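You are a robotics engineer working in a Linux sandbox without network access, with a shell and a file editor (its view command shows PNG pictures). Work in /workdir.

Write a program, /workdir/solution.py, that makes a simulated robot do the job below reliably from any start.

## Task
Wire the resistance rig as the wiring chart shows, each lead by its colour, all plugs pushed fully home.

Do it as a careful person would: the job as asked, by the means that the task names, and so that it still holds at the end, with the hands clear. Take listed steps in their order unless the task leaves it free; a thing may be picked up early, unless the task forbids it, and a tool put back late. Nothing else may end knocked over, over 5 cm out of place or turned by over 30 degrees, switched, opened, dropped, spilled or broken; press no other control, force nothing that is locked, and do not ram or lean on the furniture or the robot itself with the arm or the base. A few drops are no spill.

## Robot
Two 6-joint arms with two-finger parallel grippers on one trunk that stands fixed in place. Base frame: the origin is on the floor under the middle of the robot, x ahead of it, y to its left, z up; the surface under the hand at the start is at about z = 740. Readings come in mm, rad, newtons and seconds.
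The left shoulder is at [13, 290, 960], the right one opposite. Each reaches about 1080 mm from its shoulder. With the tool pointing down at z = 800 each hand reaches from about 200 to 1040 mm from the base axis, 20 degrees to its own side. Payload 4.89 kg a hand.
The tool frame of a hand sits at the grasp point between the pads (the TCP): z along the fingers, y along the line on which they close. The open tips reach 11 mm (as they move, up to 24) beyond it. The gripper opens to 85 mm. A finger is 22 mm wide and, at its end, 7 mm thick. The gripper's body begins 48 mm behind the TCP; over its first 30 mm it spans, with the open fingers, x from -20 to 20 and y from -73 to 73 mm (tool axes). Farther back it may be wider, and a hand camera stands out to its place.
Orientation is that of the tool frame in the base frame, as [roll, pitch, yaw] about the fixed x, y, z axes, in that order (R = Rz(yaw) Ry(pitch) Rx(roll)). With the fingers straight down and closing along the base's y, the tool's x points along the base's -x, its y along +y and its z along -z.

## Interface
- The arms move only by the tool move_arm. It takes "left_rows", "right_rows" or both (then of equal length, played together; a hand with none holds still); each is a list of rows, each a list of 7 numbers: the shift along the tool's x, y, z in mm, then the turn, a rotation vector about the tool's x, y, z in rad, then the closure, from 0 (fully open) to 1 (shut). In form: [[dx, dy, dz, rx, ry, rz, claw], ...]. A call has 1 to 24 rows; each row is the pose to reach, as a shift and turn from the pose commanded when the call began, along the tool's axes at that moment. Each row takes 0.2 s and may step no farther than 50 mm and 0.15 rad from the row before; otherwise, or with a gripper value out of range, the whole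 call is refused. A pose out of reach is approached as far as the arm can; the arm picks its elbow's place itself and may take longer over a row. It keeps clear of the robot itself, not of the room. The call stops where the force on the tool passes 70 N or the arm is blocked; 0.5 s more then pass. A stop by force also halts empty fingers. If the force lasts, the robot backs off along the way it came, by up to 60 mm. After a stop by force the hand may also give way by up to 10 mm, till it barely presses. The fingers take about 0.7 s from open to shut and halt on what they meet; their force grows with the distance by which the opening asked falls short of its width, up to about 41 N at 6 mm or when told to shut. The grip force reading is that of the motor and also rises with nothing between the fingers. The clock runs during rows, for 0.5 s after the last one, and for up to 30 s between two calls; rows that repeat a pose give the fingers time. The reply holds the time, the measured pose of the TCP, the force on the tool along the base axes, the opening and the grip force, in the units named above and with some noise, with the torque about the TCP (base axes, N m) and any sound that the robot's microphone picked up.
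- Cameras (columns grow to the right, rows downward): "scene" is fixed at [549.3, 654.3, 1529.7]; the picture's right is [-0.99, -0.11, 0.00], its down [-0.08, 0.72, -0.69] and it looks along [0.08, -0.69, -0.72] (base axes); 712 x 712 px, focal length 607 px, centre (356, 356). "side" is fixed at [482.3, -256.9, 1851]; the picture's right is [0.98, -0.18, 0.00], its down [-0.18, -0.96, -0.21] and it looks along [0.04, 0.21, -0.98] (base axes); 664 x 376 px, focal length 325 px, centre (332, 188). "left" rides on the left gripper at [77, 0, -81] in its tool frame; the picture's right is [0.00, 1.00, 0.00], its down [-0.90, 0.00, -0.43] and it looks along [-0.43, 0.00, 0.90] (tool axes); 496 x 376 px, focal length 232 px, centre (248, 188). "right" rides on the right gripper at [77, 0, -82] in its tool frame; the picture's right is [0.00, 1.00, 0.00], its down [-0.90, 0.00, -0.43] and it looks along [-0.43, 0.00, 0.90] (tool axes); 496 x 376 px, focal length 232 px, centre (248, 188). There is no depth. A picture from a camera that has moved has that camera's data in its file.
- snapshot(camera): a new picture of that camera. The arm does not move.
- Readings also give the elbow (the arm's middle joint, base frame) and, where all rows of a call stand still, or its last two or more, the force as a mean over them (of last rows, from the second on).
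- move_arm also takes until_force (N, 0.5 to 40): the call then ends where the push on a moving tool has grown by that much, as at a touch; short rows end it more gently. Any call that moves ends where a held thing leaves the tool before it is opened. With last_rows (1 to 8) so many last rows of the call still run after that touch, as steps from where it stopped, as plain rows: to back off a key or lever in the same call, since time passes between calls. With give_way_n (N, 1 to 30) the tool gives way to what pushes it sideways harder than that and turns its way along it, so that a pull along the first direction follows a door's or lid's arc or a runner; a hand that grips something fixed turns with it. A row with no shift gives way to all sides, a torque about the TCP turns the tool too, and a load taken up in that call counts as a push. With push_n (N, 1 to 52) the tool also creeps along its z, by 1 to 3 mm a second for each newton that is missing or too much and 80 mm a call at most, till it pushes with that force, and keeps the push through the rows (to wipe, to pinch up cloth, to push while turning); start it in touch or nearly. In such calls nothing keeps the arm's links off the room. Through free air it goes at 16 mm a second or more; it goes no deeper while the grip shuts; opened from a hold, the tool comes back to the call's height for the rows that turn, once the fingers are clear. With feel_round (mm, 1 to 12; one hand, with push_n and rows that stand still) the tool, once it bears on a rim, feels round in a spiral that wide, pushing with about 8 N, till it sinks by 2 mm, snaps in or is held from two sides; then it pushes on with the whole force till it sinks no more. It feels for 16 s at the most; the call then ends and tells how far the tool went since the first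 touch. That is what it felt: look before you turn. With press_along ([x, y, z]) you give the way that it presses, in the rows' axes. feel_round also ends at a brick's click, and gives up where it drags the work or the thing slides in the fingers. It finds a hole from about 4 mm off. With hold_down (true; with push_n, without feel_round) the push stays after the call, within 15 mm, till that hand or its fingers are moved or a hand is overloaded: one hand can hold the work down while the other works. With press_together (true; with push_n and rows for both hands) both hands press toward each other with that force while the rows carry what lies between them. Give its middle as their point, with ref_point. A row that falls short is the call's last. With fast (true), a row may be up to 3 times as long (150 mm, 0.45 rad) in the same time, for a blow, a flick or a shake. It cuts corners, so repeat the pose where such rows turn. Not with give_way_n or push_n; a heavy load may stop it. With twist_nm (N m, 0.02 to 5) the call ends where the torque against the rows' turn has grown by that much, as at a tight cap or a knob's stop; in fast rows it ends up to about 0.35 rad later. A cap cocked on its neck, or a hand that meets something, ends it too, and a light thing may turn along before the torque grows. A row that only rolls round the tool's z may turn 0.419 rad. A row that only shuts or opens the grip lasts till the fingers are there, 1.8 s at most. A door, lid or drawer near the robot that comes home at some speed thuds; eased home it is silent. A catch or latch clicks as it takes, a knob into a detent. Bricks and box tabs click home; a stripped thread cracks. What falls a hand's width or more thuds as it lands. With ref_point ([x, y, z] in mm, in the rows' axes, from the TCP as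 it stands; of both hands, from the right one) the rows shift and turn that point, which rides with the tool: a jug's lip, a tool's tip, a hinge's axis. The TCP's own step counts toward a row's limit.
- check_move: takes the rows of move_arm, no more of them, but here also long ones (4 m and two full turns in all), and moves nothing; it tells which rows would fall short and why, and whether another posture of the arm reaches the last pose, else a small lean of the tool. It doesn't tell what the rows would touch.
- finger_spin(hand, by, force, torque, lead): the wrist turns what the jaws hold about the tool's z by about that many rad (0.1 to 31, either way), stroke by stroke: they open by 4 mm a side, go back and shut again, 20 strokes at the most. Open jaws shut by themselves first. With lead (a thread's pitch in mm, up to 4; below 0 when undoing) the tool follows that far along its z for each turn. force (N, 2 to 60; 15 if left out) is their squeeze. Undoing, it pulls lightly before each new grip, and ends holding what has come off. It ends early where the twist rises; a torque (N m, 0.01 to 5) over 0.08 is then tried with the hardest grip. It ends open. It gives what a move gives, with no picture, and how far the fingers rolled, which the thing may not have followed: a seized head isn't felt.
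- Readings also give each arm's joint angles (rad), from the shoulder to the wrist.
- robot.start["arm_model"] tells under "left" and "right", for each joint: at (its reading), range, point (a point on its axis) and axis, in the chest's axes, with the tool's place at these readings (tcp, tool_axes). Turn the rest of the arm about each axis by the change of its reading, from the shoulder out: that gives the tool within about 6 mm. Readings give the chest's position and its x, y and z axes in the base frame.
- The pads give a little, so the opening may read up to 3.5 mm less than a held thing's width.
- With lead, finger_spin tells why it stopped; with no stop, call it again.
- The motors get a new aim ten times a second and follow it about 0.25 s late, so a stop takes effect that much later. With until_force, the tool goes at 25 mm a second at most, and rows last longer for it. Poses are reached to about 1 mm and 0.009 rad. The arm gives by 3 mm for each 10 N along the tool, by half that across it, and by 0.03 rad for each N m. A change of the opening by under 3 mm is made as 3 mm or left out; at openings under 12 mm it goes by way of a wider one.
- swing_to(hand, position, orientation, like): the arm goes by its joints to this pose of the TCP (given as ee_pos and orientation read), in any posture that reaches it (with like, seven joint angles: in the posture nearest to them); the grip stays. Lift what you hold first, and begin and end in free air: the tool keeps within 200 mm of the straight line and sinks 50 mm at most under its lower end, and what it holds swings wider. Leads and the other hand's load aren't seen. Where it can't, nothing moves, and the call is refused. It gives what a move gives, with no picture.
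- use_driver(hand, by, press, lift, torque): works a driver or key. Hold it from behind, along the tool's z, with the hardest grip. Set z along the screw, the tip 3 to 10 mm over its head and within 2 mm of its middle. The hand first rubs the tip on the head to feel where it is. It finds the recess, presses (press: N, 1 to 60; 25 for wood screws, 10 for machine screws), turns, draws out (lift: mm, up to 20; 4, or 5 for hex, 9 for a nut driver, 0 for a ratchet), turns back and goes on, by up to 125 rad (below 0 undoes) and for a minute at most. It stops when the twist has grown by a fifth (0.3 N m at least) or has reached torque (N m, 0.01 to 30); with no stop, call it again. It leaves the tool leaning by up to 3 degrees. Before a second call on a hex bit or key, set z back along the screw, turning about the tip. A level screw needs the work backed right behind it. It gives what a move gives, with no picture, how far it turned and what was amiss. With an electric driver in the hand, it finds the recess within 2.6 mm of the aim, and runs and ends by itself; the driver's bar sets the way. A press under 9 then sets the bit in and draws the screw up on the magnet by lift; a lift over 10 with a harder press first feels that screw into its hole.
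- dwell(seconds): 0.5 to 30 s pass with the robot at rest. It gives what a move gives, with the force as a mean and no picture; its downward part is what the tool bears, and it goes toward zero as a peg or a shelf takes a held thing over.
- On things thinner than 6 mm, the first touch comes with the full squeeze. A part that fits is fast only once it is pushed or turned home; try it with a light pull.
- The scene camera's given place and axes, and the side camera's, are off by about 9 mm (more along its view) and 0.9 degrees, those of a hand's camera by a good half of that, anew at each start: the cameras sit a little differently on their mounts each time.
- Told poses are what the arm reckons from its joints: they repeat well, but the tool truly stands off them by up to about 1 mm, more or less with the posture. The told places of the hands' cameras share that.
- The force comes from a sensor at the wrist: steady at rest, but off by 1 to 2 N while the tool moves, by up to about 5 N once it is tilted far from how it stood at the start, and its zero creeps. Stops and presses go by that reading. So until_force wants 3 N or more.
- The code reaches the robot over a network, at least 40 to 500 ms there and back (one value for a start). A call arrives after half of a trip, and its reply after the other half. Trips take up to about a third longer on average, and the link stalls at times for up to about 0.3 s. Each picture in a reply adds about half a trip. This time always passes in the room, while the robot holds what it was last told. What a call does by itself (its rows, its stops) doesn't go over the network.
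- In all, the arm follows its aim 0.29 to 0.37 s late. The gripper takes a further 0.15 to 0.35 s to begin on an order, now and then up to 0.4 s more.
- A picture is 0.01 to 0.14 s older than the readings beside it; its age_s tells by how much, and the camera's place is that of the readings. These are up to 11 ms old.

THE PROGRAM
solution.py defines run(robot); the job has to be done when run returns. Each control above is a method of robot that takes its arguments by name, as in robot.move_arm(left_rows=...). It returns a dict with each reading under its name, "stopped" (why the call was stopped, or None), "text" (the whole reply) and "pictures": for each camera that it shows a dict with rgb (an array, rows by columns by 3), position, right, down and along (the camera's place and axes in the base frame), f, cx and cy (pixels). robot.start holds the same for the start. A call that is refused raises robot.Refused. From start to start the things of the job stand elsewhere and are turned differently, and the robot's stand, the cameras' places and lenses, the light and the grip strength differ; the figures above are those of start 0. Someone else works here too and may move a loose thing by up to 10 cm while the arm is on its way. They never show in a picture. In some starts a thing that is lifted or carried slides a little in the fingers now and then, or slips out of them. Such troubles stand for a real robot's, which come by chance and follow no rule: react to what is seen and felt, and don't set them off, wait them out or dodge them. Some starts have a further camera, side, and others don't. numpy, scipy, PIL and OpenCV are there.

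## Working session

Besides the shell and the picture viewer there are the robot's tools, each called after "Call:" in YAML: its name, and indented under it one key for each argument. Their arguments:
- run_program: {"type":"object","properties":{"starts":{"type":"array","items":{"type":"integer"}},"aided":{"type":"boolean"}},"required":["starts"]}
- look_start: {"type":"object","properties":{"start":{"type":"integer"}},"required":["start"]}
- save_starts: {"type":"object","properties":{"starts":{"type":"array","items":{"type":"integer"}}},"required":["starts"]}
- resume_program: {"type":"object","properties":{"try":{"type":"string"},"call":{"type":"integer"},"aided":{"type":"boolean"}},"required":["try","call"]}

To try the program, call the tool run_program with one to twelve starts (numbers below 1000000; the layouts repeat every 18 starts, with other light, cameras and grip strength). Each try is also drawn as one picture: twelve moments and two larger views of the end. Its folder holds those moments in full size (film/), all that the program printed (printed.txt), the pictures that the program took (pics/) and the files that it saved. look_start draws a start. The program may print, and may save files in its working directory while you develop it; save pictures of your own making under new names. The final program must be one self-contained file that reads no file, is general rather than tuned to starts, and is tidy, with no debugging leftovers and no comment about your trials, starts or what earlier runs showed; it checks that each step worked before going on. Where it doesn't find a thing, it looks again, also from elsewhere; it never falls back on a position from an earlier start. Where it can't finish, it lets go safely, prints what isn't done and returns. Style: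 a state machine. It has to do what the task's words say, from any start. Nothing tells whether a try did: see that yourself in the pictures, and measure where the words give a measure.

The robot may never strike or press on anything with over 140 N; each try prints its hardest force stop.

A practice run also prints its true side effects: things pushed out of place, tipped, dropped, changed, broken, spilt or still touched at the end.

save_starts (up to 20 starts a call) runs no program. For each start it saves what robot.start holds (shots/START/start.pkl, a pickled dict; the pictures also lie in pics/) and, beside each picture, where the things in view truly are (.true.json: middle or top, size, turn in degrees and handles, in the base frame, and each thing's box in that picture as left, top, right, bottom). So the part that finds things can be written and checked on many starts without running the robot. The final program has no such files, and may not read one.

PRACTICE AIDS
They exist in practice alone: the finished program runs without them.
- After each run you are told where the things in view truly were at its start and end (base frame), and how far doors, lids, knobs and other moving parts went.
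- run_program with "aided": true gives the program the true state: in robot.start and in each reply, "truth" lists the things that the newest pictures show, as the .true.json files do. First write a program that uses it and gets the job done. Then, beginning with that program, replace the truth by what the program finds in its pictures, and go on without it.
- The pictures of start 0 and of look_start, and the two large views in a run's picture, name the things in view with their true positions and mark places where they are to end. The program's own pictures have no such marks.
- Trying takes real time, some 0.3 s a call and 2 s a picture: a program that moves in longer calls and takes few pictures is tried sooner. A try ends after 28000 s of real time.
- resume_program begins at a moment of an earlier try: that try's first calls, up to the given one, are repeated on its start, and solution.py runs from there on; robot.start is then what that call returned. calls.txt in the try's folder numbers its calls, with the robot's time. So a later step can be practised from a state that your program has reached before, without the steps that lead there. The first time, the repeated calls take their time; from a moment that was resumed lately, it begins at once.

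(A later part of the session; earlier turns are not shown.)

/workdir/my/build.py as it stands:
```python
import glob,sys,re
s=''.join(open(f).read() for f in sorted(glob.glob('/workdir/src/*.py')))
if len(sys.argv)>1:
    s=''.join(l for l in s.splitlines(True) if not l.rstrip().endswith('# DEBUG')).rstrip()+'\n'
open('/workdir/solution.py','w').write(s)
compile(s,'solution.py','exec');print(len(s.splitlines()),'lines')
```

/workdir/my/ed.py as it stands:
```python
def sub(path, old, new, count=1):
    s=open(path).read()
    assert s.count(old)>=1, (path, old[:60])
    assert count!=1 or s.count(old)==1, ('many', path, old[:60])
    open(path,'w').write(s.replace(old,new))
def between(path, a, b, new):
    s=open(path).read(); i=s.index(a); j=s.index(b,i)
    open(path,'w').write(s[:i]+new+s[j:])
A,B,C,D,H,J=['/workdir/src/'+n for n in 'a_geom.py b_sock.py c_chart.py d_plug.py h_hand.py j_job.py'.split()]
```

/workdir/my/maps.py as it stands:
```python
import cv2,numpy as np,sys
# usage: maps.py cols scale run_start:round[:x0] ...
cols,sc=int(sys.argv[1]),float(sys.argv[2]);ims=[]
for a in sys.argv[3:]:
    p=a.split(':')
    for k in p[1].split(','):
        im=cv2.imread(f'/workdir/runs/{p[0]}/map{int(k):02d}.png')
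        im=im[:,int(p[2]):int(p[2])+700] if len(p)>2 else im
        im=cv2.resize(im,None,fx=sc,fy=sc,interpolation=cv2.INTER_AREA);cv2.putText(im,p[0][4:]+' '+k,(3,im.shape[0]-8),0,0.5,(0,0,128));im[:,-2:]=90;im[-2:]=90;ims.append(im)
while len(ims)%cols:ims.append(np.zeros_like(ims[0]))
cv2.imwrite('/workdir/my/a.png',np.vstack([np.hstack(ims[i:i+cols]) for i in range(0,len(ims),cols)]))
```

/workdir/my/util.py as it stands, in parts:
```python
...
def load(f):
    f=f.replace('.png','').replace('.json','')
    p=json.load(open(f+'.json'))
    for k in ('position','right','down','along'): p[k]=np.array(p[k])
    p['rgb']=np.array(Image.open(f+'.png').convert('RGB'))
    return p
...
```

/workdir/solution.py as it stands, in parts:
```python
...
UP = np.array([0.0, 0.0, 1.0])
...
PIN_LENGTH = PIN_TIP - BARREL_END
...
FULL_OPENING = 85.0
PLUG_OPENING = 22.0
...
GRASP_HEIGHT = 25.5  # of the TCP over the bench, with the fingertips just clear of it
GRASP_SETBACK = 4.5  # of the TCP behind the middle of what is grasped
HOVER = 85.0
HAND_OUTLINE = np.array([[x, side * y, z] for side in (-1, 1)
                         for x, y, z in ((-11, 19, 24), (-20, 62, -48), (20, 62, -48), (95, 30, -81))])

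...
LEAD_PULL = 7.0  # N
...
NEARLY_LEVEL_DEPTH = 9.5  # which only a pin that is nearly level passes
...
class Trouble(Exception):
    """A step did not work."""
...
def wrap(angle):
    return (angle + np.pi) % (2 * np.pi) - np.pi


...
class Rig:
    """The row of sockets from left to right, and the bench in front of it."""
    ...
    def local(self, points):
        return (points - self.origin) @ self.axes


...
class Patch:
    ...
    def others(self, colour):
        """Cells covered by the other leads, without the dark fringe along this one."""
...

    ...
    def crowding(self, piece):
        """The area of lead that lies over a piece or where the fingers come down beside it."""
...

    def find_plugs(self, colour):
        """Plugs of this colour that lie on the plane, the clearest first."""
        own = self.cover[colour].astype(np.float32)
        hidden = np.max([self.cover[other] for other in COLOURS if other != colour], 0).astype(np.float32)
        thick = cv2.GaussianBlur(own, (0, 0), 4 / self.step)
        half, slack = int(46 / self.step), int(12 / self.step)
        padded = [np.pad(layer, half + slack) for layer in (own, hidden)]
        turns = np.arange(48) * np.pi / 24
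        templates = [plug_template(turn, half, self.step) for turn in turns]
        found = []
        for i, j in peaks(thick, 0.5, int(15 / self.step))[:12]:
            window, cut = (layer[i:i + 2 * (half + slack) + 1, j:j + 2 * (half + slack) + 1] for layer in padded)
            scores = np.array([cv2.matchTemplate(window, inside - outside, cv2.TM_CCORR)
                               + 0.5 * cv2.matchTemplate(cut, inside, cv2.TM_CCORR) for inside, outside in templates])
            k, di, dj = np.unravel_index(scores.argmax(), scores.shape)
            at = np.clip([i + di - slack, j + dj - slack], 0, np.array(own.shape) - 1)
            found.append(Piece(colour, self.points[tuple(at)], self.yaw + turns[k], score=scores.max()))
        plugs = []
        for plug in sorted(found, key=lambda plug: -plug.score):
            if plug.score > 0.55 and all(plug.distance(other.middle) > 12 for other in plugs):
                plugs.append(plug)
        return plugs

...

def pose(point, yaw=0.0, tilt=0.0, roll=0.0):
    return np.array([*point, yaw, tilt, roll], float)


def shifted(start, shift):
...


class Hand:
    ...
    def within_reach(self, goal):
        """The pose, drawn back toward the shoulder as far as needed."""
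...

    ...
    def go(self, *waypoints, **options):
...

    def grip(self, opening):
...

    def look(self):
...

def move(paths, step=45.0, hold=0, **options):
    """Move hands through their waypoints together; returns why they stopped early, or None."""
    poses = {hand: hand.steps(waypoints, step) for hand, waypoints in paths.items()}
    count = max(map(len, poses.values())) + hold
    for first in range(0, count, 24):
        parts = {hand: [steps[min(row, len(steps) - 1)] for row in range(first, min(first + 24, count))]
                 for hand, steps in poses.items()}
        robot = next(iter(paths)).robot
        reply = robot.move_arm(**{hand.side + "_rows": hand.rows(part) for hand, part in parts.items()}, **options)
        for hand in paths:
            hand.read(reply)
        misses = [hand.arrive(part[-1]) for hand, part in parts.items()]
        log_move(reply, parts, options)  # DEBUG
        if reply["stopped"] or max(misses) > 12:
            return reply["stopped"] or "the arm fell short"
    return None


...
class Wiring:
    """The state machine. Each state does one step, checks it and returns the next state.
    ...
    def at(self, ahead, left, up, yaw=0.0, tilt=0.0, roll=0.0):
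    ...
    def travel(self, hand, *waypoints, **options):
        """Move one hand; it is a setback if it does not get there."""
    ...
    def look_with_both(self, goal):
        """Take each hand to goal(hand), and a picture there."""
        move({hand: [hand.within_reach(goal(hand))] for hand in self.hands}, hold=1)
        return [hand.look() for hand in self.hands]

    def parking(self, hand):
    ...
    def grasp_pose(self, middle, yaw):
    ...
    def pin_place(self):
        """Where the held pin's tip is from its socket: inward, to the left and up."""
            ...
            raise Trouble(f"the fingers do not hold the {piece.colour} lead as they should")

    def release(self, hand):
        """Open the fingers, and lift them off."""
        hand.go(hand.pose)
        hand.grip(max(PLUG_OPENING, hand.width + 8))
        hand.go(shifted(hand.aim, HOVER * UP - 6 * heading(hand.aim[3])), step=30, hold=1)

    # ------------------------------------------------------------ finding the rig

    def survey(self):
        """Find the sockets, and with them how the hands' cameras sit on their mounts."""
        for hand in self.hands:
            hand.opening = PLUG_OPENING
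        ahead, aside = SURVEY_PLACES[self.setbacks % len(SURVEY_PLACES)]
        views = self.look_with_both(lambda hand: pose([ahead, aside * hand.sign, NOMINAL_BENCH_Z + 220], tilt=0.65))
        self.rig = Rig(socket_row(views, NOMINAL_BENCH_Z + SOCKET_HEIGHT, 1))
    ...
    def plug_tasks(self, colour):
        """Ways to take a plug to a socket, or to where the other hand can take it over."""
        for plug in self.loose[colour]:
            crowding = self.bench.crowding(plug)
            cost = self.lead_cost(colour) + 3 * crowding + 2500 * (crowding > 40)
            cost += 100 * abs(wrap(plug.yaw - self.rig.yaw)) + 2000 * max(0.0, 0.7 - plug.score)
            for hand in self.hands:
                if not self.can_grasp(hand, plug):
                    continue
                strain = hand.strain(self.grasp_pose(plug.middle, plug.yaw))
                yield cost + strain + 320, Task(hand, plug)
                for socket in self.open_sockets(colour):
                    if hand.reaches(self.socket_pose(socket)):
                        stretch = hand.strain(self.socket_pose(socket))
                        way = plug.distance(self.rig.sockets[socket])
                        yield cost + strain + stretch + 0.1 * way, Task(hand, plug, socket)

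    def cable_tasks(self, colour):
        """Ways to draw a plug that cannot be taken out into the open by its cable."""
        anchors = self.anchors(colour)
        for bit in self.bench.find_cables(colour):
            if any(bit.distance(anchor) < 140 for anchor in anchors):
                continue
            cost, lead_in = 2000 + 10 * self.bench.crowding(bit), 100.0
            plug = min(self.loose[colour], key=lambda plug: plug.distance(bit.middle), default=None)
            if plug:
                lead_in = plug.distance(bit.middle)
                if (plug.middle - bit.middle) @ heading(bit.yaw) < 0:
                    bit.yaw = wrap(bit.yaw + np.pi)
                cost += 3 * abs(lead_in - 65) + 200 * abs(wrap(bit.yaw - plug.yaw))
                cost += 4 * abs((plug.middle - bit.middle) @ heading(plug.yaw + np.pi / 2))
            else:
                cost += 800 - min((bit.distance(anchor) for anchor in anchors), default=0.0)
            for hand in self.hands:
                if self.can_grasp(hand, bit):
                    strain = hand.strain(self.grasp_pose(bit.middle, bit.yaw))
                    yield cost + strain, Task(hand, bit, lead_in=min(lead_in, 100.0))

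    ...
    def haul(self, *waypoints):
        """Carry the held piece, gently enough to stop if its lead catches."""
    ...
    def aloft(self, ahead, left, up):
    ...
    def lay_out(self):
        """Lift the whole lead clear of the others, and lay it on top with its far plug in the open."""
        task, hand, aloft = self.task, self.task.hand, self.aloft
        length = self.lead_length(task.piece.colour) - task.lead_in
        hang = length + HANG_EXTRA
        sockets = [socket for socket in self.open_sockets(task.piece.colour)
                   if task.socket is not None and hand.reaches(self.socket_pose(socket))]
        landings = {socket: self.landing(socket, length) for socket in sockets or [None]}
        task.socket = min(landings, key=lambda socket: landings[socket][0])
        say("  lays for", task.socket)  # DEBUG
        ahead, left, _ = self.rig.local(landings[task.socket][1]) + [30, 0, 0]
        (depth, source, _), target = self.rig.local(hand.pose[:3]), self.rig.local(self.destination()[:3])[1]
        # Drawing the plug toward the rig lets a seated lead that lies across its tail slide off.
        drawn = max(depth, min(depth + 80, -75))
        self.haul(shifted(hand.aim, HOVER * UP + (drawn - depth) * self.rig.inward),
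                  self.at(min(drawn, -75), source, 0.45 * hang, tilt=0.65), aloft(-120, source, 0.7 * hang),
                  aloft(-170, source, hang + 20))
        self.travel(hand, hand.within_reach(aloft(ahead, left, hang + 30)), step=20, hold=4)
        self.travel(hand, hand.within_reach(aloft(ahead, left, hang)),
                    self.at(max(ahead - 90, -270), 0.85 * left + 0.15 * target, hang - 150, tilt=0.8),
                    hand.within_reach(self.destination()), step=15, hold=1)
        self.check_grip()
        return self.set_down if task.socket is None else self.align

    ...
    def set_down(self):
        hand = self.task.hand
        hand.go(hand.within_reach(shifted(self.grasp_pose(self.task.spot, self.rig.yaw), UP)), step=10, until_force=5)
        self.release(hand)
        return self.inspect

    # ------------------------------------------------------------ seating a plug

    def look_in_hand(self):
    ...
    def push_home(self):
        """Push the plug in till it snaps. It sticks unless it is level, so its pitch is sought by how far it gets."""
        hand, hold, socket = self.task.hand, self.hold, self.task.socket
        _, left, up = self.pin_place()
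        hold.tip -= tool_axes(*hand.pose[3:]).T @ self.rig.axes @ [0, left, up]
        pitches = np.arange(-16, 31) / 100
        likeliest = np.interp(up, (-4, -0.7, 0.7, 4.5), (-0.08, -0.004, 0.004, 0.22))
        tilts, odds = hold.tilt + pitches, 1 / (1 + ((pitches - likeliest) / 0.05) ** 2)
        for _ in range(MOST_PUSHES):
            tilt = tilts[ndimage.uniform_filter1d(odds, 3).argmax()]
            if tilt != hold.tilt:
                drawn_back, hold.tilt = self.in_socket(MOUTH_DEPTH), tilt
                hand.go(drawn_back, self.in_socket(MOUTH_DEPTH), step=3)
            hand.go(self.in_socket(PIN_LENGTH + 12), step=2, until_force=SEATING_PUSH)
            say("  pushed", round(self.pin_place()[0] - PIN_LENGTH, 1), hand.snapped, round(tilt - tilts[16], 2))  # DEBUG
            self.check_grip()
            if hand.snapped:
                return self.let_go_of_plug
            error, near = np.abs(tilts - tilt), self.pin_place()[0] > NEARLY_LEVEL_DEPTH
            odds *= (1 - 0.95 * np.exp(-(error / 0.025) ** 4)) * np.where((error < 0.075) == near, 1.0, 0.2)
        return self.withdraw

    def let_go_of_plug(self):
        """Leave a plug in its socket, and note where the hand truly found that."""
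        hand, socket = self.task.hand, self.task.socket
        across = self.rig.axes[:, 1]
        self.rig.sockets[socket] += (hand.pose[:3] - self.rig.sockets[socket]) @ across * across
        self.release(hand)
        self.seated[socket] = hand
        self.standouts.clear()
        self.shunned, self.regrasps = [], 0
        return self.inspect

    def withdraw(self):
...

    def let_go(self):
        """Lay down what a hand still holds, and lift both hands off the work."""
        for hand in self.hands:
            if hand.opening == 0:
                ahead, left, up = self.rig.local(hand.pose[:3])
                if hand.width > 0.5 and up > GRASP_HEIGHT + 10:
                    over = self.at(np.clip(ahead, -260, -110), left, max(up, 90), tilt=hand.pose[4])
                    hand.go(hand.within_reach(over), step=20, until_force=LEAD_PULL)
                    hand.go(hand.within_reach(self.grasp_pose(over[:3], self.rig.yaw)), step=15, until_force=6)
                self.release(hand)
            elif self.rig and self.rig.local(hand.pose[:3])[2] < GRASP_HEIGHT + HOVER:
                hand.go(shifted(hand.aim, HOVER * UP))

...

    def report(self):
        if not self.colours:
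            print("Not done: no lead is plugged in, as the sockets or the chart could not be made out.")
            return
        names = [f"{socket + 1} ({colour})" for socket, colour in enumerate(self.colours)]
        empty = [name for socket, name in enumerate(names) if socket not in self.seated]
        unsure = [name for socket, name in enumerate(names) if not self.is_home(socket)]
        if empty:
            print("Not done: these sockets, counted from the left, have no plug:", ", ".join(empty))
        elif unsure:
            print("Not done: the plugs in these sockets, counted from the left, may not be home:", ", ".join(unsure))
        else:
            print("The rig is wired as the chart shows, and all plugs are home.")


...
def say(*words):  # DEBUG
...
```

```bash
cd /workdir && python3 my/stat.py 018 | grep -e '!' -e 'F@' -e 'F ' -e ' A' -e start -e SNAP -e '- ' | sed 's/ s0:.*//' | cut -c1-190
```

```text
018_start40 
8 rgre- !grasp 
9 rgre- 
018_start41 
8 rgre9 x-0.9 y+1.1 p+0.11 e7.3[-0.2 0.2] P-0.6T !approach 
10 lbla- L >None !lay_out !approach 
13 lbla- !approach 
15 lbla- 
018_start50 
9 rbla7 L >7 x-0.3 y+0.4 p+0.02 m0.05 e7.6[0.4 -0.2] P-0.2T !approach 
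11 lbla- 
018_start53 
6 rblu8 !carry 
7 rblu- 
10 lbla- 
12 lgre- L >None 
13 lgre- L >None 
15 rgre9 x-0.8 y-0.7 p+0.03 e-1.4[0.3 0.1] e7.1[-0.3 -2.6] felt P-6.6F@-0.05 P-9.1F@-0.01 P-1.4T@-0.1
018_start55 
3 lred0 L >2 x+1.0 y+1.1 p+0.00 e-0.2[0.4 -0. ] e5.2[0.2 -2.5] felt P-9.1F@-0.05 P-9.4F@0.04 P0.1T@-0.14 
7 rgre9 L >6 x+1.0 y-0.1 p+0.01 e0.1[0.4 -0.8] e7.4[5.7 2.1] felt P5.2F@0.08 P4.9F@0.12 P5.5F@0.05 P5.3F@0.1 P5.1F@0.15 P5.4F@0.09 P5.1F@0.13 P5.3F@0.06 A 
8 rgre9 L >6 x-2.4 y-0.1 p-0.06 A 
9 rgre9 L >6 x-1.9 y-0.1 p-0.07 A 
10 rgre9 L >6 x-2.6 y-0.2 p-0.08 e3.4[-0.4 -0.8] e3.9[-0.5 5.5] felt A 
018_start57 
8 rgre- !grasp !choose !approach 
11 rgre- 
12 rgre9 x-1.2 y+0.6 p+0.19 e1.0[0. 0.4] e5.1[0. 3.6] felt P-5.0F@0.17 P1.5T@0.21 
14 lbla1 x+1.8 y+0.0 p-0.04 m0.07 e-0.2[0.2 0.5] e4.5[-0.1 -1.5] felt P-11.6F@-0.02 P-4.7F@-0.11 P-0.3T@-0.15
018_start62 
9 lbla- L >None 
10 lbla1 L >1 x-0.1 y-0.7 p+0.04 w+0.04 m0.12 e1.7[0.1 -0.8] e5.6[0.2 4.4] felt P-5.2F@0.21 P1.6T@0.25 
018_start63 
9 rbla- L >None 
018_start64 
8 rgre9 x-0.5 y+0.9 p+0.07 e7.8[-0.1 -0.4] P-0.3T !approach 
018_start65 
8 rgre- 
9 rgre9 x+0.1 y-0.2 p+0.07 e8.3[0.6 0.1] P-0.0T !approach 
12 lbla- 
018_start66 
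9 rbla- !grasp 
10 rbla7 L >7 !lay_out 
12 lbla1 x-2.1 y+0.6 p-0.11 A 
018_start70 
8 rgre9 x-0.7 y-0.0 p+0.00 e1.1[-0.3 -0.6] e6.3[0.2 -6.3] felt P-4.4F@-0.08 P0.8T@-0.12 
9 lbla1 L >1 !lay_out 
10 lbla- L >None 
12 lbla7 x-0.6 y+0.2 p+0.05 e-0.1[-0.1 -0.8] e10.9[0.8 -0.4] felt P-5.0F P-7.6F@-0.04 P-1.0T@0.03
```

```bash
cd /workdir && sed -n "332,392p" runs/018_start41/log.txt | cut -c1-165 | grep -v -e swell -e misfit; python3 my/maps.py 3 0.4 018_start41:9,10,11,12,13,14; python3 - <<'E'
import cv2,glob,numpy as np,re
C=[l.split() for l in open('runs/018_start41/calls.txt') if l[0].isdigit()]
print([c for c in C if 530<float(c[1])<565])
E
```

```text
  loose black [-99.  59.] -0.00 s0.81 c91;
== choose None
== approach ('left', 'black', None)
   . 512.6 l to 612 25 851|-0.11 0.15 err -0.3 -0.4 0.1|-0.004 -0.000 F -1 1 2 w 22.4  
   . 512.6 r to 505 -518 1081|-0.00 0.00 err -0.3 -0.1 0.6|0.002 -0.003 F 0 1 -0 w 22.4  
  hover [616.9  23.  742.9] -0.11 moved [ 0.1 -1.6 -4.5] crowd 13.0 score 0.0
== grasp ('left', 'black', None)
   . 514.9 l to 612 24 811|-0.11 0.15 err 0.1 -1.1 0.4|-0.002 -0.000 F 0 0 1 w 22.4  
   . 518.1 l to 612 24 766|-0.11 0.15 err -0.1 0.9 -0.3|-0.002 -0.000 F -1 1 2 w 22.4 {'until_force': 6} 
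   . 520.3 l to 612 24 766|-0.11 0.15 err -0.1 0.9 -0.2|-0.002 -0.000 F -1 1 2 w 2.8  
  spot [-215.  145.    6.] room 100.0 cost -719
== lay_out ('left', 'black', None)
  spot [-230.  -65.    6.] room 89.0 cost -666
  lays for None
   . 526.6 l to 692 23 851|-0.11 0.15 err -0.4 0.8 -0.3|-0.002 -0.002 F -1 1 0 w 2.8 {'until_force': 7.0} 
   . 531.2 l to 692 24 989|-0.00 0.65 err 0.1 0.9 -58.6|-0.043 -0.203 F 1 2 -3 w 2.8 {'until_force': 7.0} stopped in row 4 (left hand): the force on the tool changed
TROUBLE lay_out stopped in row 4 (left hand): the force on the tool changed by as much as was asked; the commanded pose now lies on the row's line, as far along as t
== recover ('left', 'black', None)
   . 532.6 l to 686 25 930|-0.00 0.45 err 0.4 -0.5 -0.9|-0.001 0.003 F 2 2 -4 w 2.8 {'until_force': 7.0} 
   . 540.3 l to 681 25 766|-0.00 0.15 err -0.8 0.2 1.2|-0.003 0.000 F -1 1 2 w 2.4 {'until_force': 6} 
   . 541.6 l to 680 25 768|-0.00 0.15 err -0.1 0.0 -0.1|0.000 0.000 F -1 1 2 w 2.4  
   . 543.7 l to 680 25 768|-0.00 0.15 err -0.1 0.0 -0.1|0.000 0.000 F -1 1 1 w 21.6  
   . 545.7 l to 675 25 853|-0.00 0.15 err -0.1 -0.1 0.0|0.000 0.000 F -1 1 0 w 21.6  
== inspect ('left', 'black', None)
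   . 548.7 l to 626 252 1061|-0.00 0.00 err 32.7 -123.1 -139.9|0.027 0.058 F 13 -12 -21 w 36.0  stopped in row 6 (left hand): the force on the tool passed its limit 
   . 548.7 r to 625 -328 1061|-0.00 0.00 err -49.7 -80.5 7.8|0.000 -0.012 F 0 1 -0 w 22.4  stopped in row 6 (left hand): the force on the tool passed its limit at 11
  loose black [-45.  54.] -0.13 s0.82 c0; black [ -77. -117.] -0.39 s0.67 c109;
== choose None
== approach ('left', 'black', 1)
   . 553.0 l to 746 17 851|-0.13 0.15 err 1.6 -4.4 3.5|-0.008 0.007 F -1 1 0 w 22.4  
   . 553.0 r to 505 -518 1081|-0.00 0.00 err -1.1 -0.4 0.7|0.002 0.002 F 0 1 -0 w 22.4  
  hover [761.9  13.5 747.4] -0.131 moved [11.2 -2.7  0. ] crowd 588.0 score 0.7641766
   . 555.2 l to 757 14 851|-0.13 0.15 err 0.1 -0.2 -0.1|-0.002 0.004 F -1 1 1 w 22.4  
   . 555.2 r to 505 -518 1081|-0.00 0.00 err 0.1 0.2 -0.1|0.002 0.002 F 0 1 0 w 22.4  
  hover [761.9  13.3 747.4] -0.132 moved [-0.  -0.2  0. ] crowd 272.0 score 0.83021075
TROUBLE approach there is no room for the fingers at the black lead
== recover ('left', 'black', 1)
   . 557.5 l to 757 14 936|-0.13 0.15 err -0.2 1.7 -2.2|-0.004 0.002 F -1 4 -6 w 22.4  
== inspect ('left', 'black', 1)
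   . 560.4 l to 636 202 1046|-0.00 0.00 err 60.2 -108.3 -94.0|-0.064 0.066 F 8 -17 -24 w 24.8  stopped in row 5 (left hand): the force on the tool passed its limit a
   . 560.4 r to 636 -278 1046|-0.00 0.00 err -73.1 -138.0 19.9|0.001 -0.005 F 1 1 0 w 22.4  stopped in row 5 (left hand): the force on the tool passed its limit at 9
  loose black [-33.  52.] -0.13 s0.92 c0; black [ -78. -119.] -0.00 s0.70 c104;
== choose None
== approach ('left', 'black', 1)
   . 564.4 l to 758 15 851|-0.13 0.15 err 2.1 -0.4 0.0|0.001 -0.005 F -1 0 1 w 21.6  
   . 564.4 r to 505 -518 1081|-0.00 0.00 err -1.1 0.2 0.1|0.000 0.004 F 1 1 0 w 22.4  
  hover [762.2  13.5 747.4] -0.132 moved [-0.5 -0.7  0. ] crowd 0.0 score 0.90625435
== grasp ('left', 'black', 1)
   . 567.0 l to 758 14 811|-0.13 0.15 err 0.1 0.2 0.7|0.000 0.007 F -1 1 1 w 21.6  
   . 569.9 l to 758 14 766|-0.13 0.15 err -0.1 0.6 0.7|0.000 0.007 F -0 1 1 w 21.6 {'until_force': 6} 
   . 572.1 l to 758 14 766|-0.13 0.15 err -0.1 0.6 0.2|0.000 0.007 F -1 1 1 w 12.8  
== lay_out ('left', 'black', 1)
  spot [-140.   -5.    6.] room 94.0 cost -665
  spot [-140.   40.    6.] room 90.0 cost -543
  lays for 1
[['197', '531.2', 's', 'move_arm'], ['198', '532.6', 's', 'move_arm'], ['199', '540.3', 's', 'move_arm'], ['200', '541.6', 's', 'move_arm'], ['201', '543.7', 's', 'move_arm'], ['202', '545.7', 's', 'move_arm'], ['203', '548.7', 's', 'move_arm'], ['204', '549.1', 's', 'snapshot'], ['205', '549.9', 's', 'snapshot'], ['206', '553.0', 's', 'move_arm'], ['207', '553.4', 's', 'snapshot'], ['208', '555.2', 's', 'move_arm'], ['209', '555.6', 's', 'snapshot'], ['210', '557.5', 's', 'move_arm'], ['211', '560.4', 's', 'move_arm'], ['212', '560.8', 's', 'snapshot'], ['213', '561.4', 's', 'snapshot'], ['214', '564.4', 's', 'move_arm'], ['215', '564.8',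 's', 'snapshot']]
```

View /workdir/my/a.png

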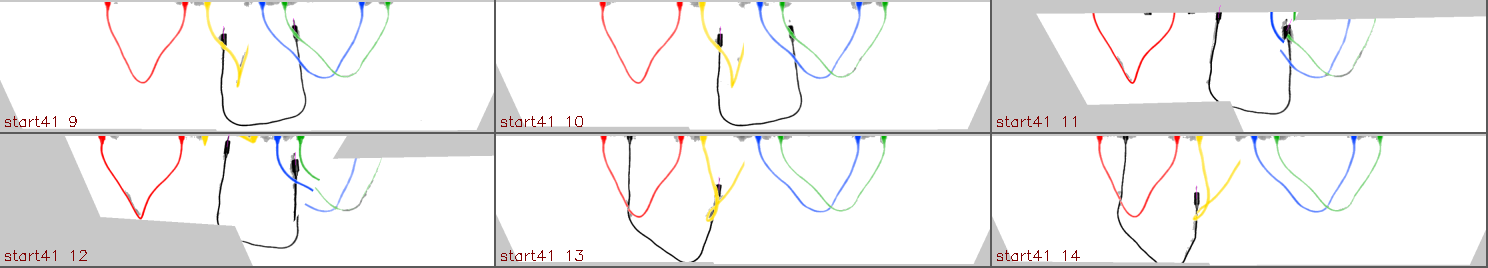

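```bash
cd /workdir && python3 - <<'E'
import cv2,glob,json,numpy as np
fs=sorted(glob.glob('runs/018_start41/pics/*_left.json'))
P=[json.load(open(f))['position'] for f in fs]
k=[i for i,p in enumerate(P) if 995<p[2]<1010 and abs(p[1]-129)<25]
print(k,[ (f.split('/')[-1],np.round(p)) for f,p in list(zip(fs,P))[k[0]-2:k[0]+5]] if k else P)
ims=[cv2.imread(f[:-5]+'.png') for f in fs[k[0]-1:k[0]+5]]
cv2.imwrite('my/a.png',np.vstack([np.hstack(ims[:3]),np.hstack(ims[3:6])]))
E
```

```text
[23] [('230_left.json', array([ 570.,  162., 1153.])), ('233_left.json', array([525.,  34., 921.])), ('246_left.json', array([578., 125., 998.])), ('249_left.json', array([661.,  26., 924.])), ('252_left.json', array([671.,  26., 921.])), ('255_left.json', array([ 615.,   99., 1028.])), ('258_left.json', array([674.,  25., 922.]))]
```

View /workdir/my/a.png

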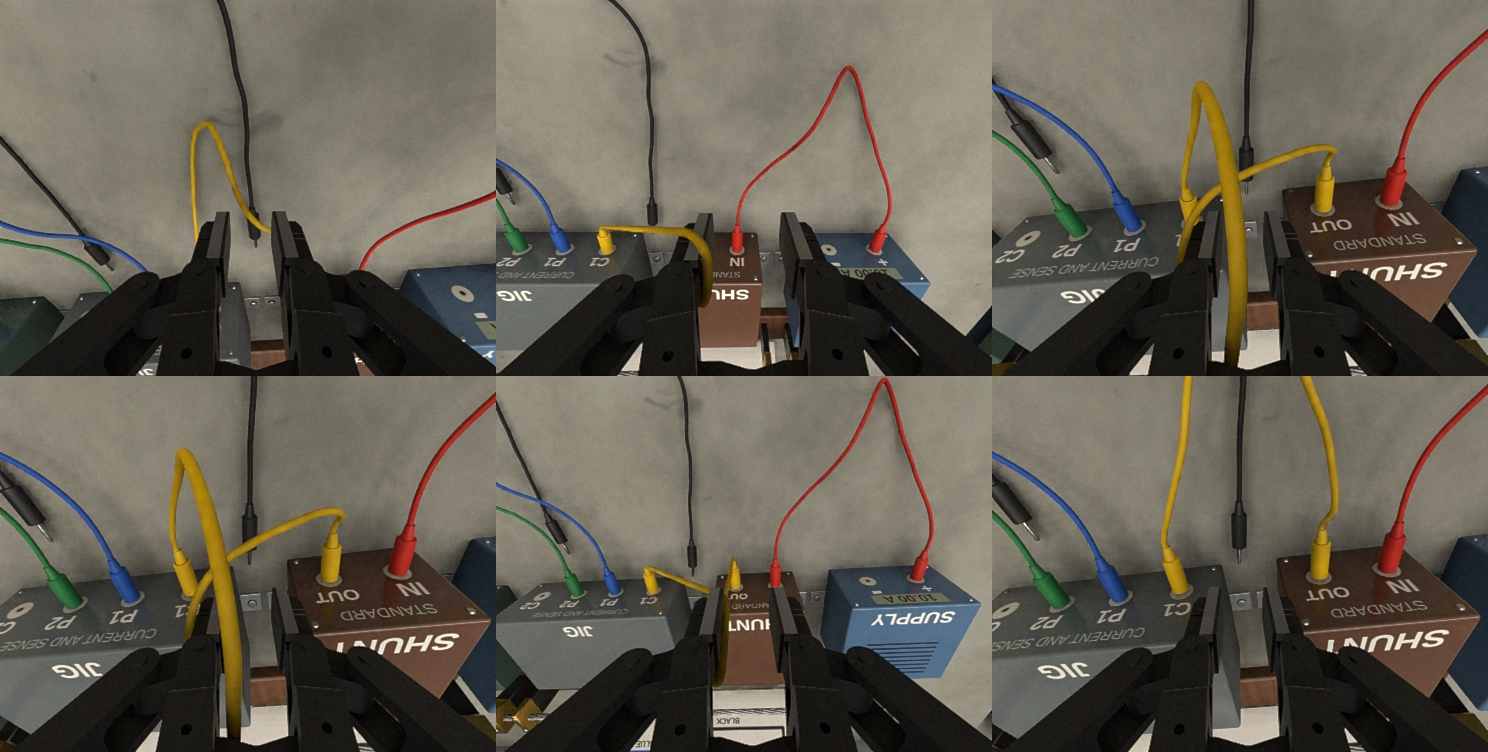

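```bash
cd /workdir && python3 my/maps.py 3 0.4 018_start57:8,9,10,11,12 018_start55:7,8,9,10 018_start40:8,9 018_start53:12; grep -B3 "TROUBLE grasp" runs/018_start57/log.txt runs/018_start40/log.txt runs/017_start47/log.txt -h | cut -c1-120; cat my/exp_head.py | head -40
```

```text
   . 424.2 r to 542 -352 810|-0.61 0.15 err 0.4 -0.3 -0.6|-0.001 0.004 F 0 -0 0 w 22.4  
   . 426.9 r to 542 -352 765|-0.61 0.15 err 0.5 -0.4 0.4|0.001 0.004 F 0 -0 3 w 22.4 {'until_force': 6} 
   . 428.9 r to 542 -352 765|-0.61 0.15 err 0.1 -0.4 0.2|0.001 0.002 F -1 -1 4 w 0.0  
TROUBLE grasp the fingers do not hold the green lead as they should
--
   . 429.5 r to 516 -244 811|-0.00 0.15 err 0.4 -0.2 -0.3|-0.001 0.004 F -0 -0 -1 w 22.3  
   . 432.3 r to 516 -244 766|-0.00 0.15 err 0.9 -0.2 0.2|-0.001 0.004 F 0 -0 0 w 22.3 {'until_force': 6} 
   . 434.4 r to 516 -244 766|-0.00 0.15 err 0.8 -0.2 0.1|-0.001 0.004 F 1 -0 0 w 6.5  
TROUBLE grasp the fingers do not hold the green lead as they should
--
   . 424.1 r to 632 -148 811|-0.69 0.15 err -0.4 -0.7 -0.3|-0.001 0.005 F 1 -0 0 w 22.4  
   . 426.7 r to 632 -148 766|-0.69 0.15 err -0.5 -0.6 -0.3|-0.001 0.005 F 1 -0 1 w 22.4 {'until_force': 6} 
   . 428.7 r to 632 -148 766|-0.69 0.15 err -0.5 -0.6 -0.2|-0.001 0.005 F 1 -1 0 w 0.0  
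TROUBLE grasp the fingers do not hold the green lead as they should


def setup3(robot):
    w = Wiring(robot)
    ys = np.array([342.5, 282.5, 163.4, 111.3, 0.4, -51.7, -103.5, -155.5, -282.5, -342.5]) - 88.5
    w.rig = Rig(np.column_stack([np.full(10, 694.9), ys, np.full(10, 776.6)]))
    w.hands[0].mount = np.array([-3.968, 2.3986, 2.846, -7.813e-03, -1.692e-03, -1.2545e-02])
    w.hands[1].mount = np.array([-0.734, -0.5546, -11.098, 1.2335e-02, -3.372e-03, -2.862e-03])
    w.colours = "red black red yellow yellow blue green black blue green".split()
    hand = w.hands[1]
    hand.opening = 0.0
    w.hands[0].opening = PLUG_OPENING
    w.task = Task(hand, Piece("green", [0, 0, 0], 0), 9)
    w.hold = Hold(np.array([-1.4, 0, 19.7]), 0.146)
    return w, hand
```

View /workdir/my/a.png

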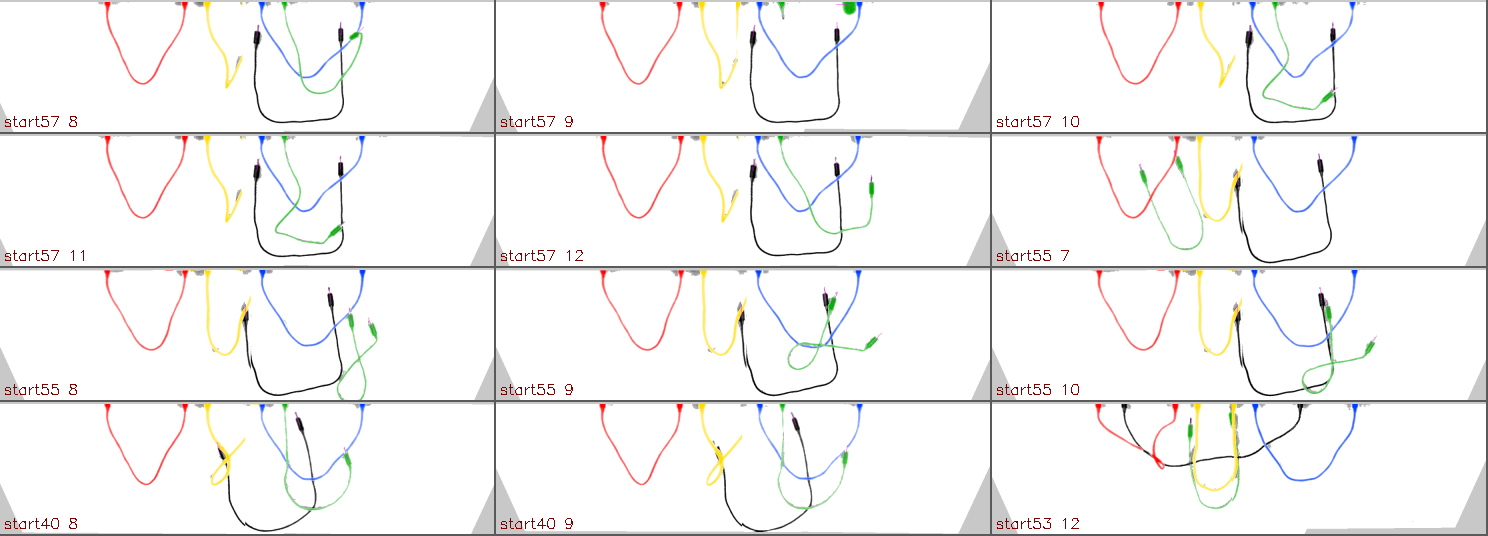

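```bash
cd /workdir/my && cat > e5.py <<'E'
from ed import *
between(J,'    def release(self, hand):','    # ------------------------------------------------------------ finding the rig','''    def back_off(self, hand, goal):
        """Take an open hand away gently. A lead that has caught on a finger is given slack and turned off it."""
        start = hand.aim
        slack = shifted(start, max(0.0, 130 - self.rig.local(start[:3])[2]) * UP)
        waypoints = [goal]
        for attempt, turn in enumerate((0.8, -0.8, 1.6, -1.6, 0.0)):
            if not hand.go(*map(hand.within_reach, waypoints), step=30, until_force=LEAD_PULL + 3 * attempt):
                return
            say("  snagged", attempt)  # DEBUG
            hand.go(pose(slack[:3] if hand.pose[2] > slack[2] else hand.pose[:3], *hand.aim[3:]), step=10)
            waypoints = [pose(way[:3], way[3] + turn, *way[4:]) for way in (slack, goal)]
        raise Trouble("a lead has caught on the fingers")

    def lift_off(self, hand):
        """Raise an open hand straight up, out of the reach of the seated leads."""
        rise = CLEAR_HEIGHT - self.rig.local(hand.aim[:3])[2]
        if rise > 0:
            self.back_off(hand, shifted(hand.aim, rise * (UP - 0.07 * self.rig.inward)))

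    def release(self, hand):
        hand.go(hand.pose)
        hand.grip(max(PLUG_OPENING, hand.width + 8))
        self.lift_off(hand)

''')
between(J,'    def let_go(self):','    def report(self):','''    def lay_down(self, hand):
        """Put whatever the shut fingers hold on the bench."""
        ahead, left, up = self.rig.local(hand.pose[:3])
        if hand.width > 0.5 and up > GRASP_HEIGHT + 10:
            over = self.at(np.clip(ahead, -260, -110), left, max(up, 90), tilt=hand.pose[4])
            hand.go(hand.within_reach(over), step=20, until_force=LEAD_PULL)
            hand.go(hand.within_reach(self.grasp_pose(over[:3], self.rig.yaw)), step=15, until_force=6)
        self.release(hand)

    def clear_hands(self):
        """Take both hands off the work, wide open so that nothing stays between the fingers."""
        for hand in self.hands if self.rig else ():
            if hand.opening == 0:
                self.lay_down(hand)
            self.lift_off(hand)
            hand.grip(FULL_OPENING)
            self.back_off(hand, self.parking(hand))
            hand.opening = PLUG_OPENING

    def recover(self):
        self.clear_hands()
        return self.survey if not self.rig else self.read_chart if not self.colours else self.inspect

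    def finish(self):
        self.clear_hands()
        self.robot.snapshot(camera="scene")  # DEBUG
        return None

''')
sub(J,'''        move({hand: [hand.within_reach(goal(hand))] for hand in self.hands}, hold=1)
''','''        stopped = move({hand: [hand.within_reach(goal(hand))] for hand in self.hands}, hold=1)
        if stopped not in (None, FELL_SHORT):
            raise Trouble(stopped)
''')
sub(H,'return reply["stopped"] or "the arm fell short"','return reply["stopped"] or FELL_SHORT')
sub(H,'def pose(point,','FELL_SHORT = "the arm fell short"\n\n\ndef pose(point,')
sub(A,'HOVER = 85.0\n','HOVER = 85.0\nCLEAR_HEIGHT = 260.0  # which no seated lead reaches\n')
sub(J,'''        self.travel(hand, hand.within_reach(aloft(ahead, left, hang + 30)), step=20, hold=4)
''','''        self.haul(aloft(ahead, left, hang + 30))
''')
sub(J,'''        self.release(hand)
        self.seated[socket] = hand
        self.standouts.clear()
        self.shunned, self.regrasps = [], 0
''','''        self.seated[socket] = hand
        self.standouts.clear()
        self.shunned, self.regrasps = [], 0
        self.release(hand)
''')
sub(J,'''            error, near = np.abs(tilts - tilt), self.pin_place()[0] > NEARLY_LEVEL_DEPTH
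''','''            depth = self.pin_place()[0]
            if depth > PIN_LENGTH + 3:  # the pin has missed, and the plug has given way in the fingers
                break
            error, near = np.abs(tilts - tilt), depth > NEARLY_LEVEL_DEPTH
''')
sub(D,'''    def find_plugs(self, colour):''','''    def clearance(self, piece):
        """How far the nearest other lead is from a piece."""
        offsets = self.points[self.others(piece.colour)] - piece.middle
        return np.linalg.norm(offsets[:, :2], axis=1).min(initial=np.inf)

    def find_plugs(self, colour):''')
sub(J,'''            cost, lead_in = 2000 + 10 * self.bench.crowding(bit), 100.0
''','''            cost = 2000 + 10 * self.bench.crowding(bit) + 12 * max(0.0, 45 - self.bench.clearance(bit))
            lead_in = 100.0
''')
sub(J,'''            cost += 100 * abs(wrap(plug.yaw - self.rig.yaw)) + 2000 * max(0.0, 0.7 - plug.score)
''','''            cost += 100 * abs(wrap(plug.yaw - self.rig.yaw)) + 2000 * max(0.0, 0.7 - plug.score)
            cost += 5 * max(0.0, 45 - self.bench.clearance(plug))
''')
E
python3 e5.py; cd ..; python3 my/build.py final && awk 'length>120{print FILENAME": "FNR": "length}' solution.py; python3 my/build.py
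grep -A2 "^  rig" runs/018_start41/log.txt | cut -c1-330
# any stops during survey or inspect so far?
awk '/^==/{st=$2} /stopped/&&(st=="survey"||st=="inspect"||st=="read_chart"){print FILENAME, st}' runs/01[5-8]*/log.txt | sort | uniq -c
```

```text
1243 lines
1290 lines
  rig [795.7 -37.9 740.9] [ 340.9  281.1  162.8  110.8    0.5  -51.2 -103.  -154.7 -281.1 -340.9] {'left': array([-1.35261378e+00,  3.44457664e+00,  2.40271425e+00, -5.45288383e-03,
        2.25943339e-03,  4.67467564e-03]), 'right': array([ 1.33614197e+00,  1.09625845e+00,  3.21508216e-01,  3.03448717e-04,
       -1.35948716e-02, -8.07432656e-03])}
      4 runs/018_start41/log.txt inspect
```

```bash
cd /workdir && cp solution.py my/sol_dbg.py && cat >> solution.py <<'E'


def run(robot):
    w = Wiring(robot)
    ys = np.array([340.9, 281.1, 162.8, 110.8, 0.5, -51.2, -103, -154.7, -281.1, -340.9]) - 37.9
    w.rig = Rig(np.column_stack([np.full(10, 795.7), ys, np.full(10, 776.9)]))
    w.hands[0].mount = np.array([-1.3526, 3.4446, 2.4027, -5.453e-03, 2.259e-03, 4.675e-03])
    w.hands[1].mount = np.array([1.336, 1.096, 0.3215, 3.03e-04, -1.3595e-02, -8.074e-03])
    w.colours = "red black red yellow yellow blue green black blue green".split()
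    for h in w.hands:
        h.opening = PLUG_OPENING
    w.hands[0].look()
    w.lift_off(w.hands[0])
    w.hands[0].look()
    w.clear_hands()
    w.hands[0].look()
    robot.snapshot(camera="scene")
E
```

```text
(no output)
```

Call:
resume_program:
  try: "018_start41"
  call: 201

```text
start 41: the program ran to its end; ended at 583 s after 9 calls; force stops 0; side effects: none; picture: runs/019_start41/film.png
truly, at the start (base frame, mm): red patch lead middle [539.0, -237.0, 744.0]; red banana plug middle [671.0, -199.0, 746.0], turned -91.0 degrees; red banana plug middle [669.0, -287.0, 746.0], turned -93.0 degrees; yellow patch lead middle [585.0, 224.0, 743.0]; yellow banana plug middle [677.0, 327.0, 746.0], turned -61.0 degrees; yellow banana plug middle [722.0, 249.0, 746.0], turned -61.0 degrees; black patch lead middle [557.0, -77.0, 742.0]; black banana plug middle [698.0, 22.0, 746.0], turned -91.0 degrees; black banana plug middle [718.0, -156.0, 746.0], turned -83.0 degrees; blue patch lead middle [589.0, -311.0, 743.0]; blue banana plug middle [712.0, -249.0, 746.0], turned -83.0 degrees; blue banana plug middle [727.0, -339.0, 746.0], turned -83.0 degrees; green patch lead middle [600.0, 96.0, 743.0]; green banana plug middle [711.0, 182.0, 746.0], turned -69.0 degrees; green banana plug middle [737.0, 99.0, 746.0], turned -72.0 degrees
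truly, at the end (base frame, mm): red patch lead middle [663.0, 221.0, 771.0]; red banana plug middle [784.0, 126.0, 776.0], turned -90.0 degrees; red banana plug middle [784.0, 305.0, 776.0], turned 89.0 degrees; yellow patch lead middle [673.0, 20.0, 775.0]; yellow banana plug middle [784.0, -37.0, 776.0], turned 90.0 degrees; yellow banana plug middle [784.0, 74.0, 776.0], turned -90.0 degrees; black patch lead middle [591.0, -59.0, 743.0]; black banana plug middle [765.0, 14.0, 747.0], turned -97.0 degrees; black banana plug middle [719.0, -156.0, 747.0], turned -85.0 degrees; blue patch lead middle [668.0, -212.0, 765.0]; blue banana plug middle [784.0, -320.0, 776.0], turned 90.0 degrees; blue banana plug middle [784.0, -89.0, 776.0], turned -90.0 degrees; green patch lead middle [669.0, -268.0, 765.0]; green banana plug middle [784.0, -380.0, 776.0], turned 90.0 degrees; green banana plug middle [784.0, -141.0, 776.0], turned -90.0 degrees
```

```bash
cd /workdir && cp my/sol_dbg.py solution.py && cut -c1-150 runs/019_start41/log.txt; python3 - <<'E'
import cv2,glob,numpy as np
fs=sorted(glob.glob('runs/019_start41/pics/*_left.png'))[-3:]
cv2.imwrite('my/a.png',np.hstack([cv2.imread(f) for f in fs]))
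E
```

```text
   . 555.0 l to 664 25 1001|-0.00 0.15 err 0.2 0.7 0.5|-0.000 0.000 F -1 1 0 w 21.6 {'until_force': 7.0} 
   . 558.4 l to 664 25 1001|-0.00 0.15 err 0.2 0.6 0.6|-0.000 0.000 F -1 1 0 w 84.8  
   . 577.6 l to 506 442 1081|0.00 0.00 err -1.6 -0.4 -0.2|0.002 0.002 F -1 1 1 w 85.2 {'until_force': 7.0} 
   . 580.1 r to 506 -517 1082|0.00 -0.00 err 0.0 0.0 0.0|0.000 0.000 F 1 0 -0 w 85.2  
   . 581.4 r to 506 -518 1081|0.00 0.00 err 0.1 -0.3 -0.3|0.002 -0.003 F 1 0 0 w 85.2 {'until_force': 7.0} 
```

View /workdir/my/a.png

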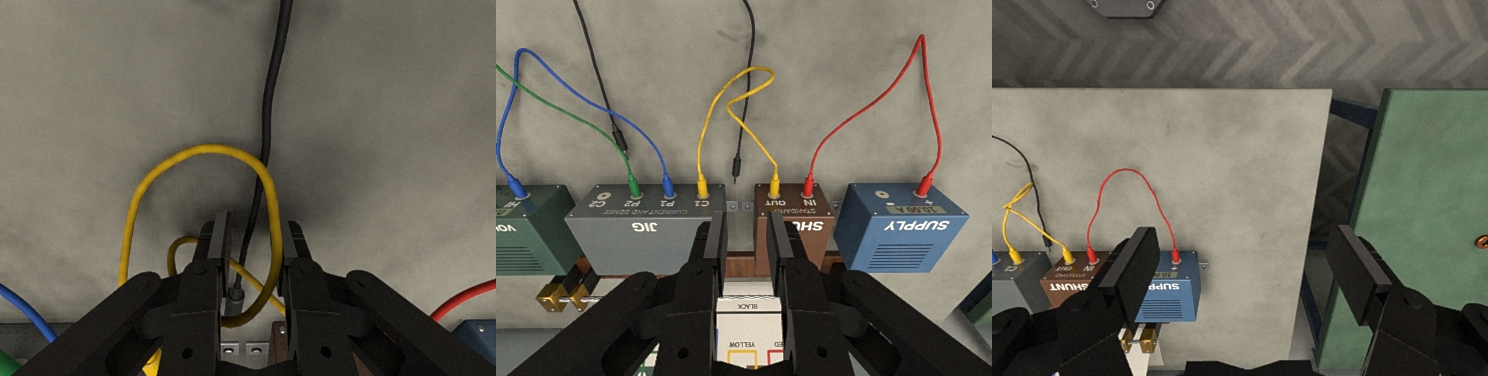

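```bash
cd /workdir && cat >> solution.py <<'E'


def run(robot):
    w = Wiring(robot)
    ys = np.array([340.9, 281.1, 162.8, 110.8, 0.5, -51.2, -103, -154.7, -281.1, -340.9]) - 37.9
    w.rig = Rig(np.column_stack([np.full(10, 795.7), ys, np.full(10, 776.9)]))
    for h in w.hands:
        h.opening = PLUG_OPENING
    h = w.hands[0]
    h.go(shifted(h.aim, [0, 0, 60]))
    w.back_off(h, w.at(-200, 400, 150))
    h.look()
E
```

```text
(no output)
```

Call:
resume_program:
  try: "018_start41"
  call: 201

```text
start 41: the program ran to its end; ended at 587 s after 7 calls; force stops 0; side effects: none; picture: runs/020_start41/film.png
truly, at the start (base frame, mm): red patch lead middle [539.0, -237.0, 744.0]; red banana plug middle [671.0, -199.0, 746.0], turned -91.0 degrees; red banana plug middle [669.0, -287.0, 746.0], turned -93.0 degrees; yellow patch lead middle [585.0, 224.0, 743.0]; yellow banana plug middle [677.0, 327.0, 746.0], turned -61.0 degrees; yellow banana plug middle [722.0, 249.0, 746.0], turned -61.0 degrees; black patch lead middle [557.0, -77.0, 742.0]; black banana plug middle [698.0, 22.0, 746.0], turned -91.0 degrees; black banana plug middle [718.0, -156.0, 746.0], turned -83.0 degrees; blue patch lead middle [589.0, -311.0, 743.0]; blue banana plug middle [712.0, -249.0, 746.0], turned -83.0 degrees; blue banana plug middle [727.0, -339.0, 746.0], turned -83.0 degrees; green patch lead middle [600.0, 96.0, 743.0]; green banana plug middle [711.0, 182.0, 746.0], turned -69.0 degrees; green banana plug middle [737.0, 99.0, 746.0], turned -72.0 degrees
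truly, at the end (base frame, mm): red patch lead middle [663.0, 221.0, 771.0]; red banana plug middle [784.0, 126.0, 776.0], turned -90.0 degrees; red banana plug middle [784.0, 305.0, 776.0], turned 89.0 degrees; yellow patch lead middle [671.0, 50.0, 785.0]; yellow banana plug middle [783.0, -37.0, 776.0], turned 89.0 degrees; yellow banana plug middle [784.0, 74.0, 776.0], turned -91.0 degrees; black patch lead middle [591.0, -59.0, 743.0]; black banana plug middle [765.0, 14.0, 747.0], turned -97.0 degrees; black banana plug middle [719.0, -156.0, 747.0], turned -85.0 degrees; blue patch lead middle [668.0, -212.0, 765.0]; blue banana plug middle [784.0, -320.0, 776.0], turned 90.0 degrees; blue banana plug middle [784.0, -89.0, 776.0], turned -90.0 degrees; green patch lead middle [669.0, -268.0, 765.0]; green banana plug middle [784.0, -380.0, 776.0], turned 90.0 degrees; green banana plug middle [784.0, -141.0, 776.0], turned -90.0 degrees
```

```bash
cd /workdir && cp my/sol_dbg.py solution.py && cut -c1-150 runs/020_start41/log.txt
```

```text
   . 545.3 l to 680 25 828|-0.00 0.15 err -0.1 0.1 0.1|0.000 0.000 F -1 1 0 w 21.6  
   . 551.2 l to 596 362 891|0.00 0.00 err 57.8 -231.2 -44.2|0.012 0.108 F 1 -1 -0 w 22.0 {'until_force': 7.0} stopped in row 5 (left hand): the force 
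  snagged 0
   . 552.5 l to 654 131 847|0.01 0.11 err 0.5 -0.2 1.0|-0.008 -0.009 F 1 -2 -0 w 22.0  
   . 564.6 l to 596 362 891|0.80 0.00 err 48.3 -192.0 -12.5|-0.004 0.077 F 1 -4 -1 w 22.4 {'until_force': 10.0} stopped in row 13 (left hand): the for
  snagged 1
   . 568.9 l to 680 25 871|0.80 0.08 err -0.7 0.4 -0.4|0.002 0.005 F -1 1 1 w 21.6  
   . 586.3 l to 596 362 891|-0.80 0.00 err -1.5 0.2 3.2|-0.003 0.002 F -0 0 1 w 21.6 {'until_force': 13.0} 
```

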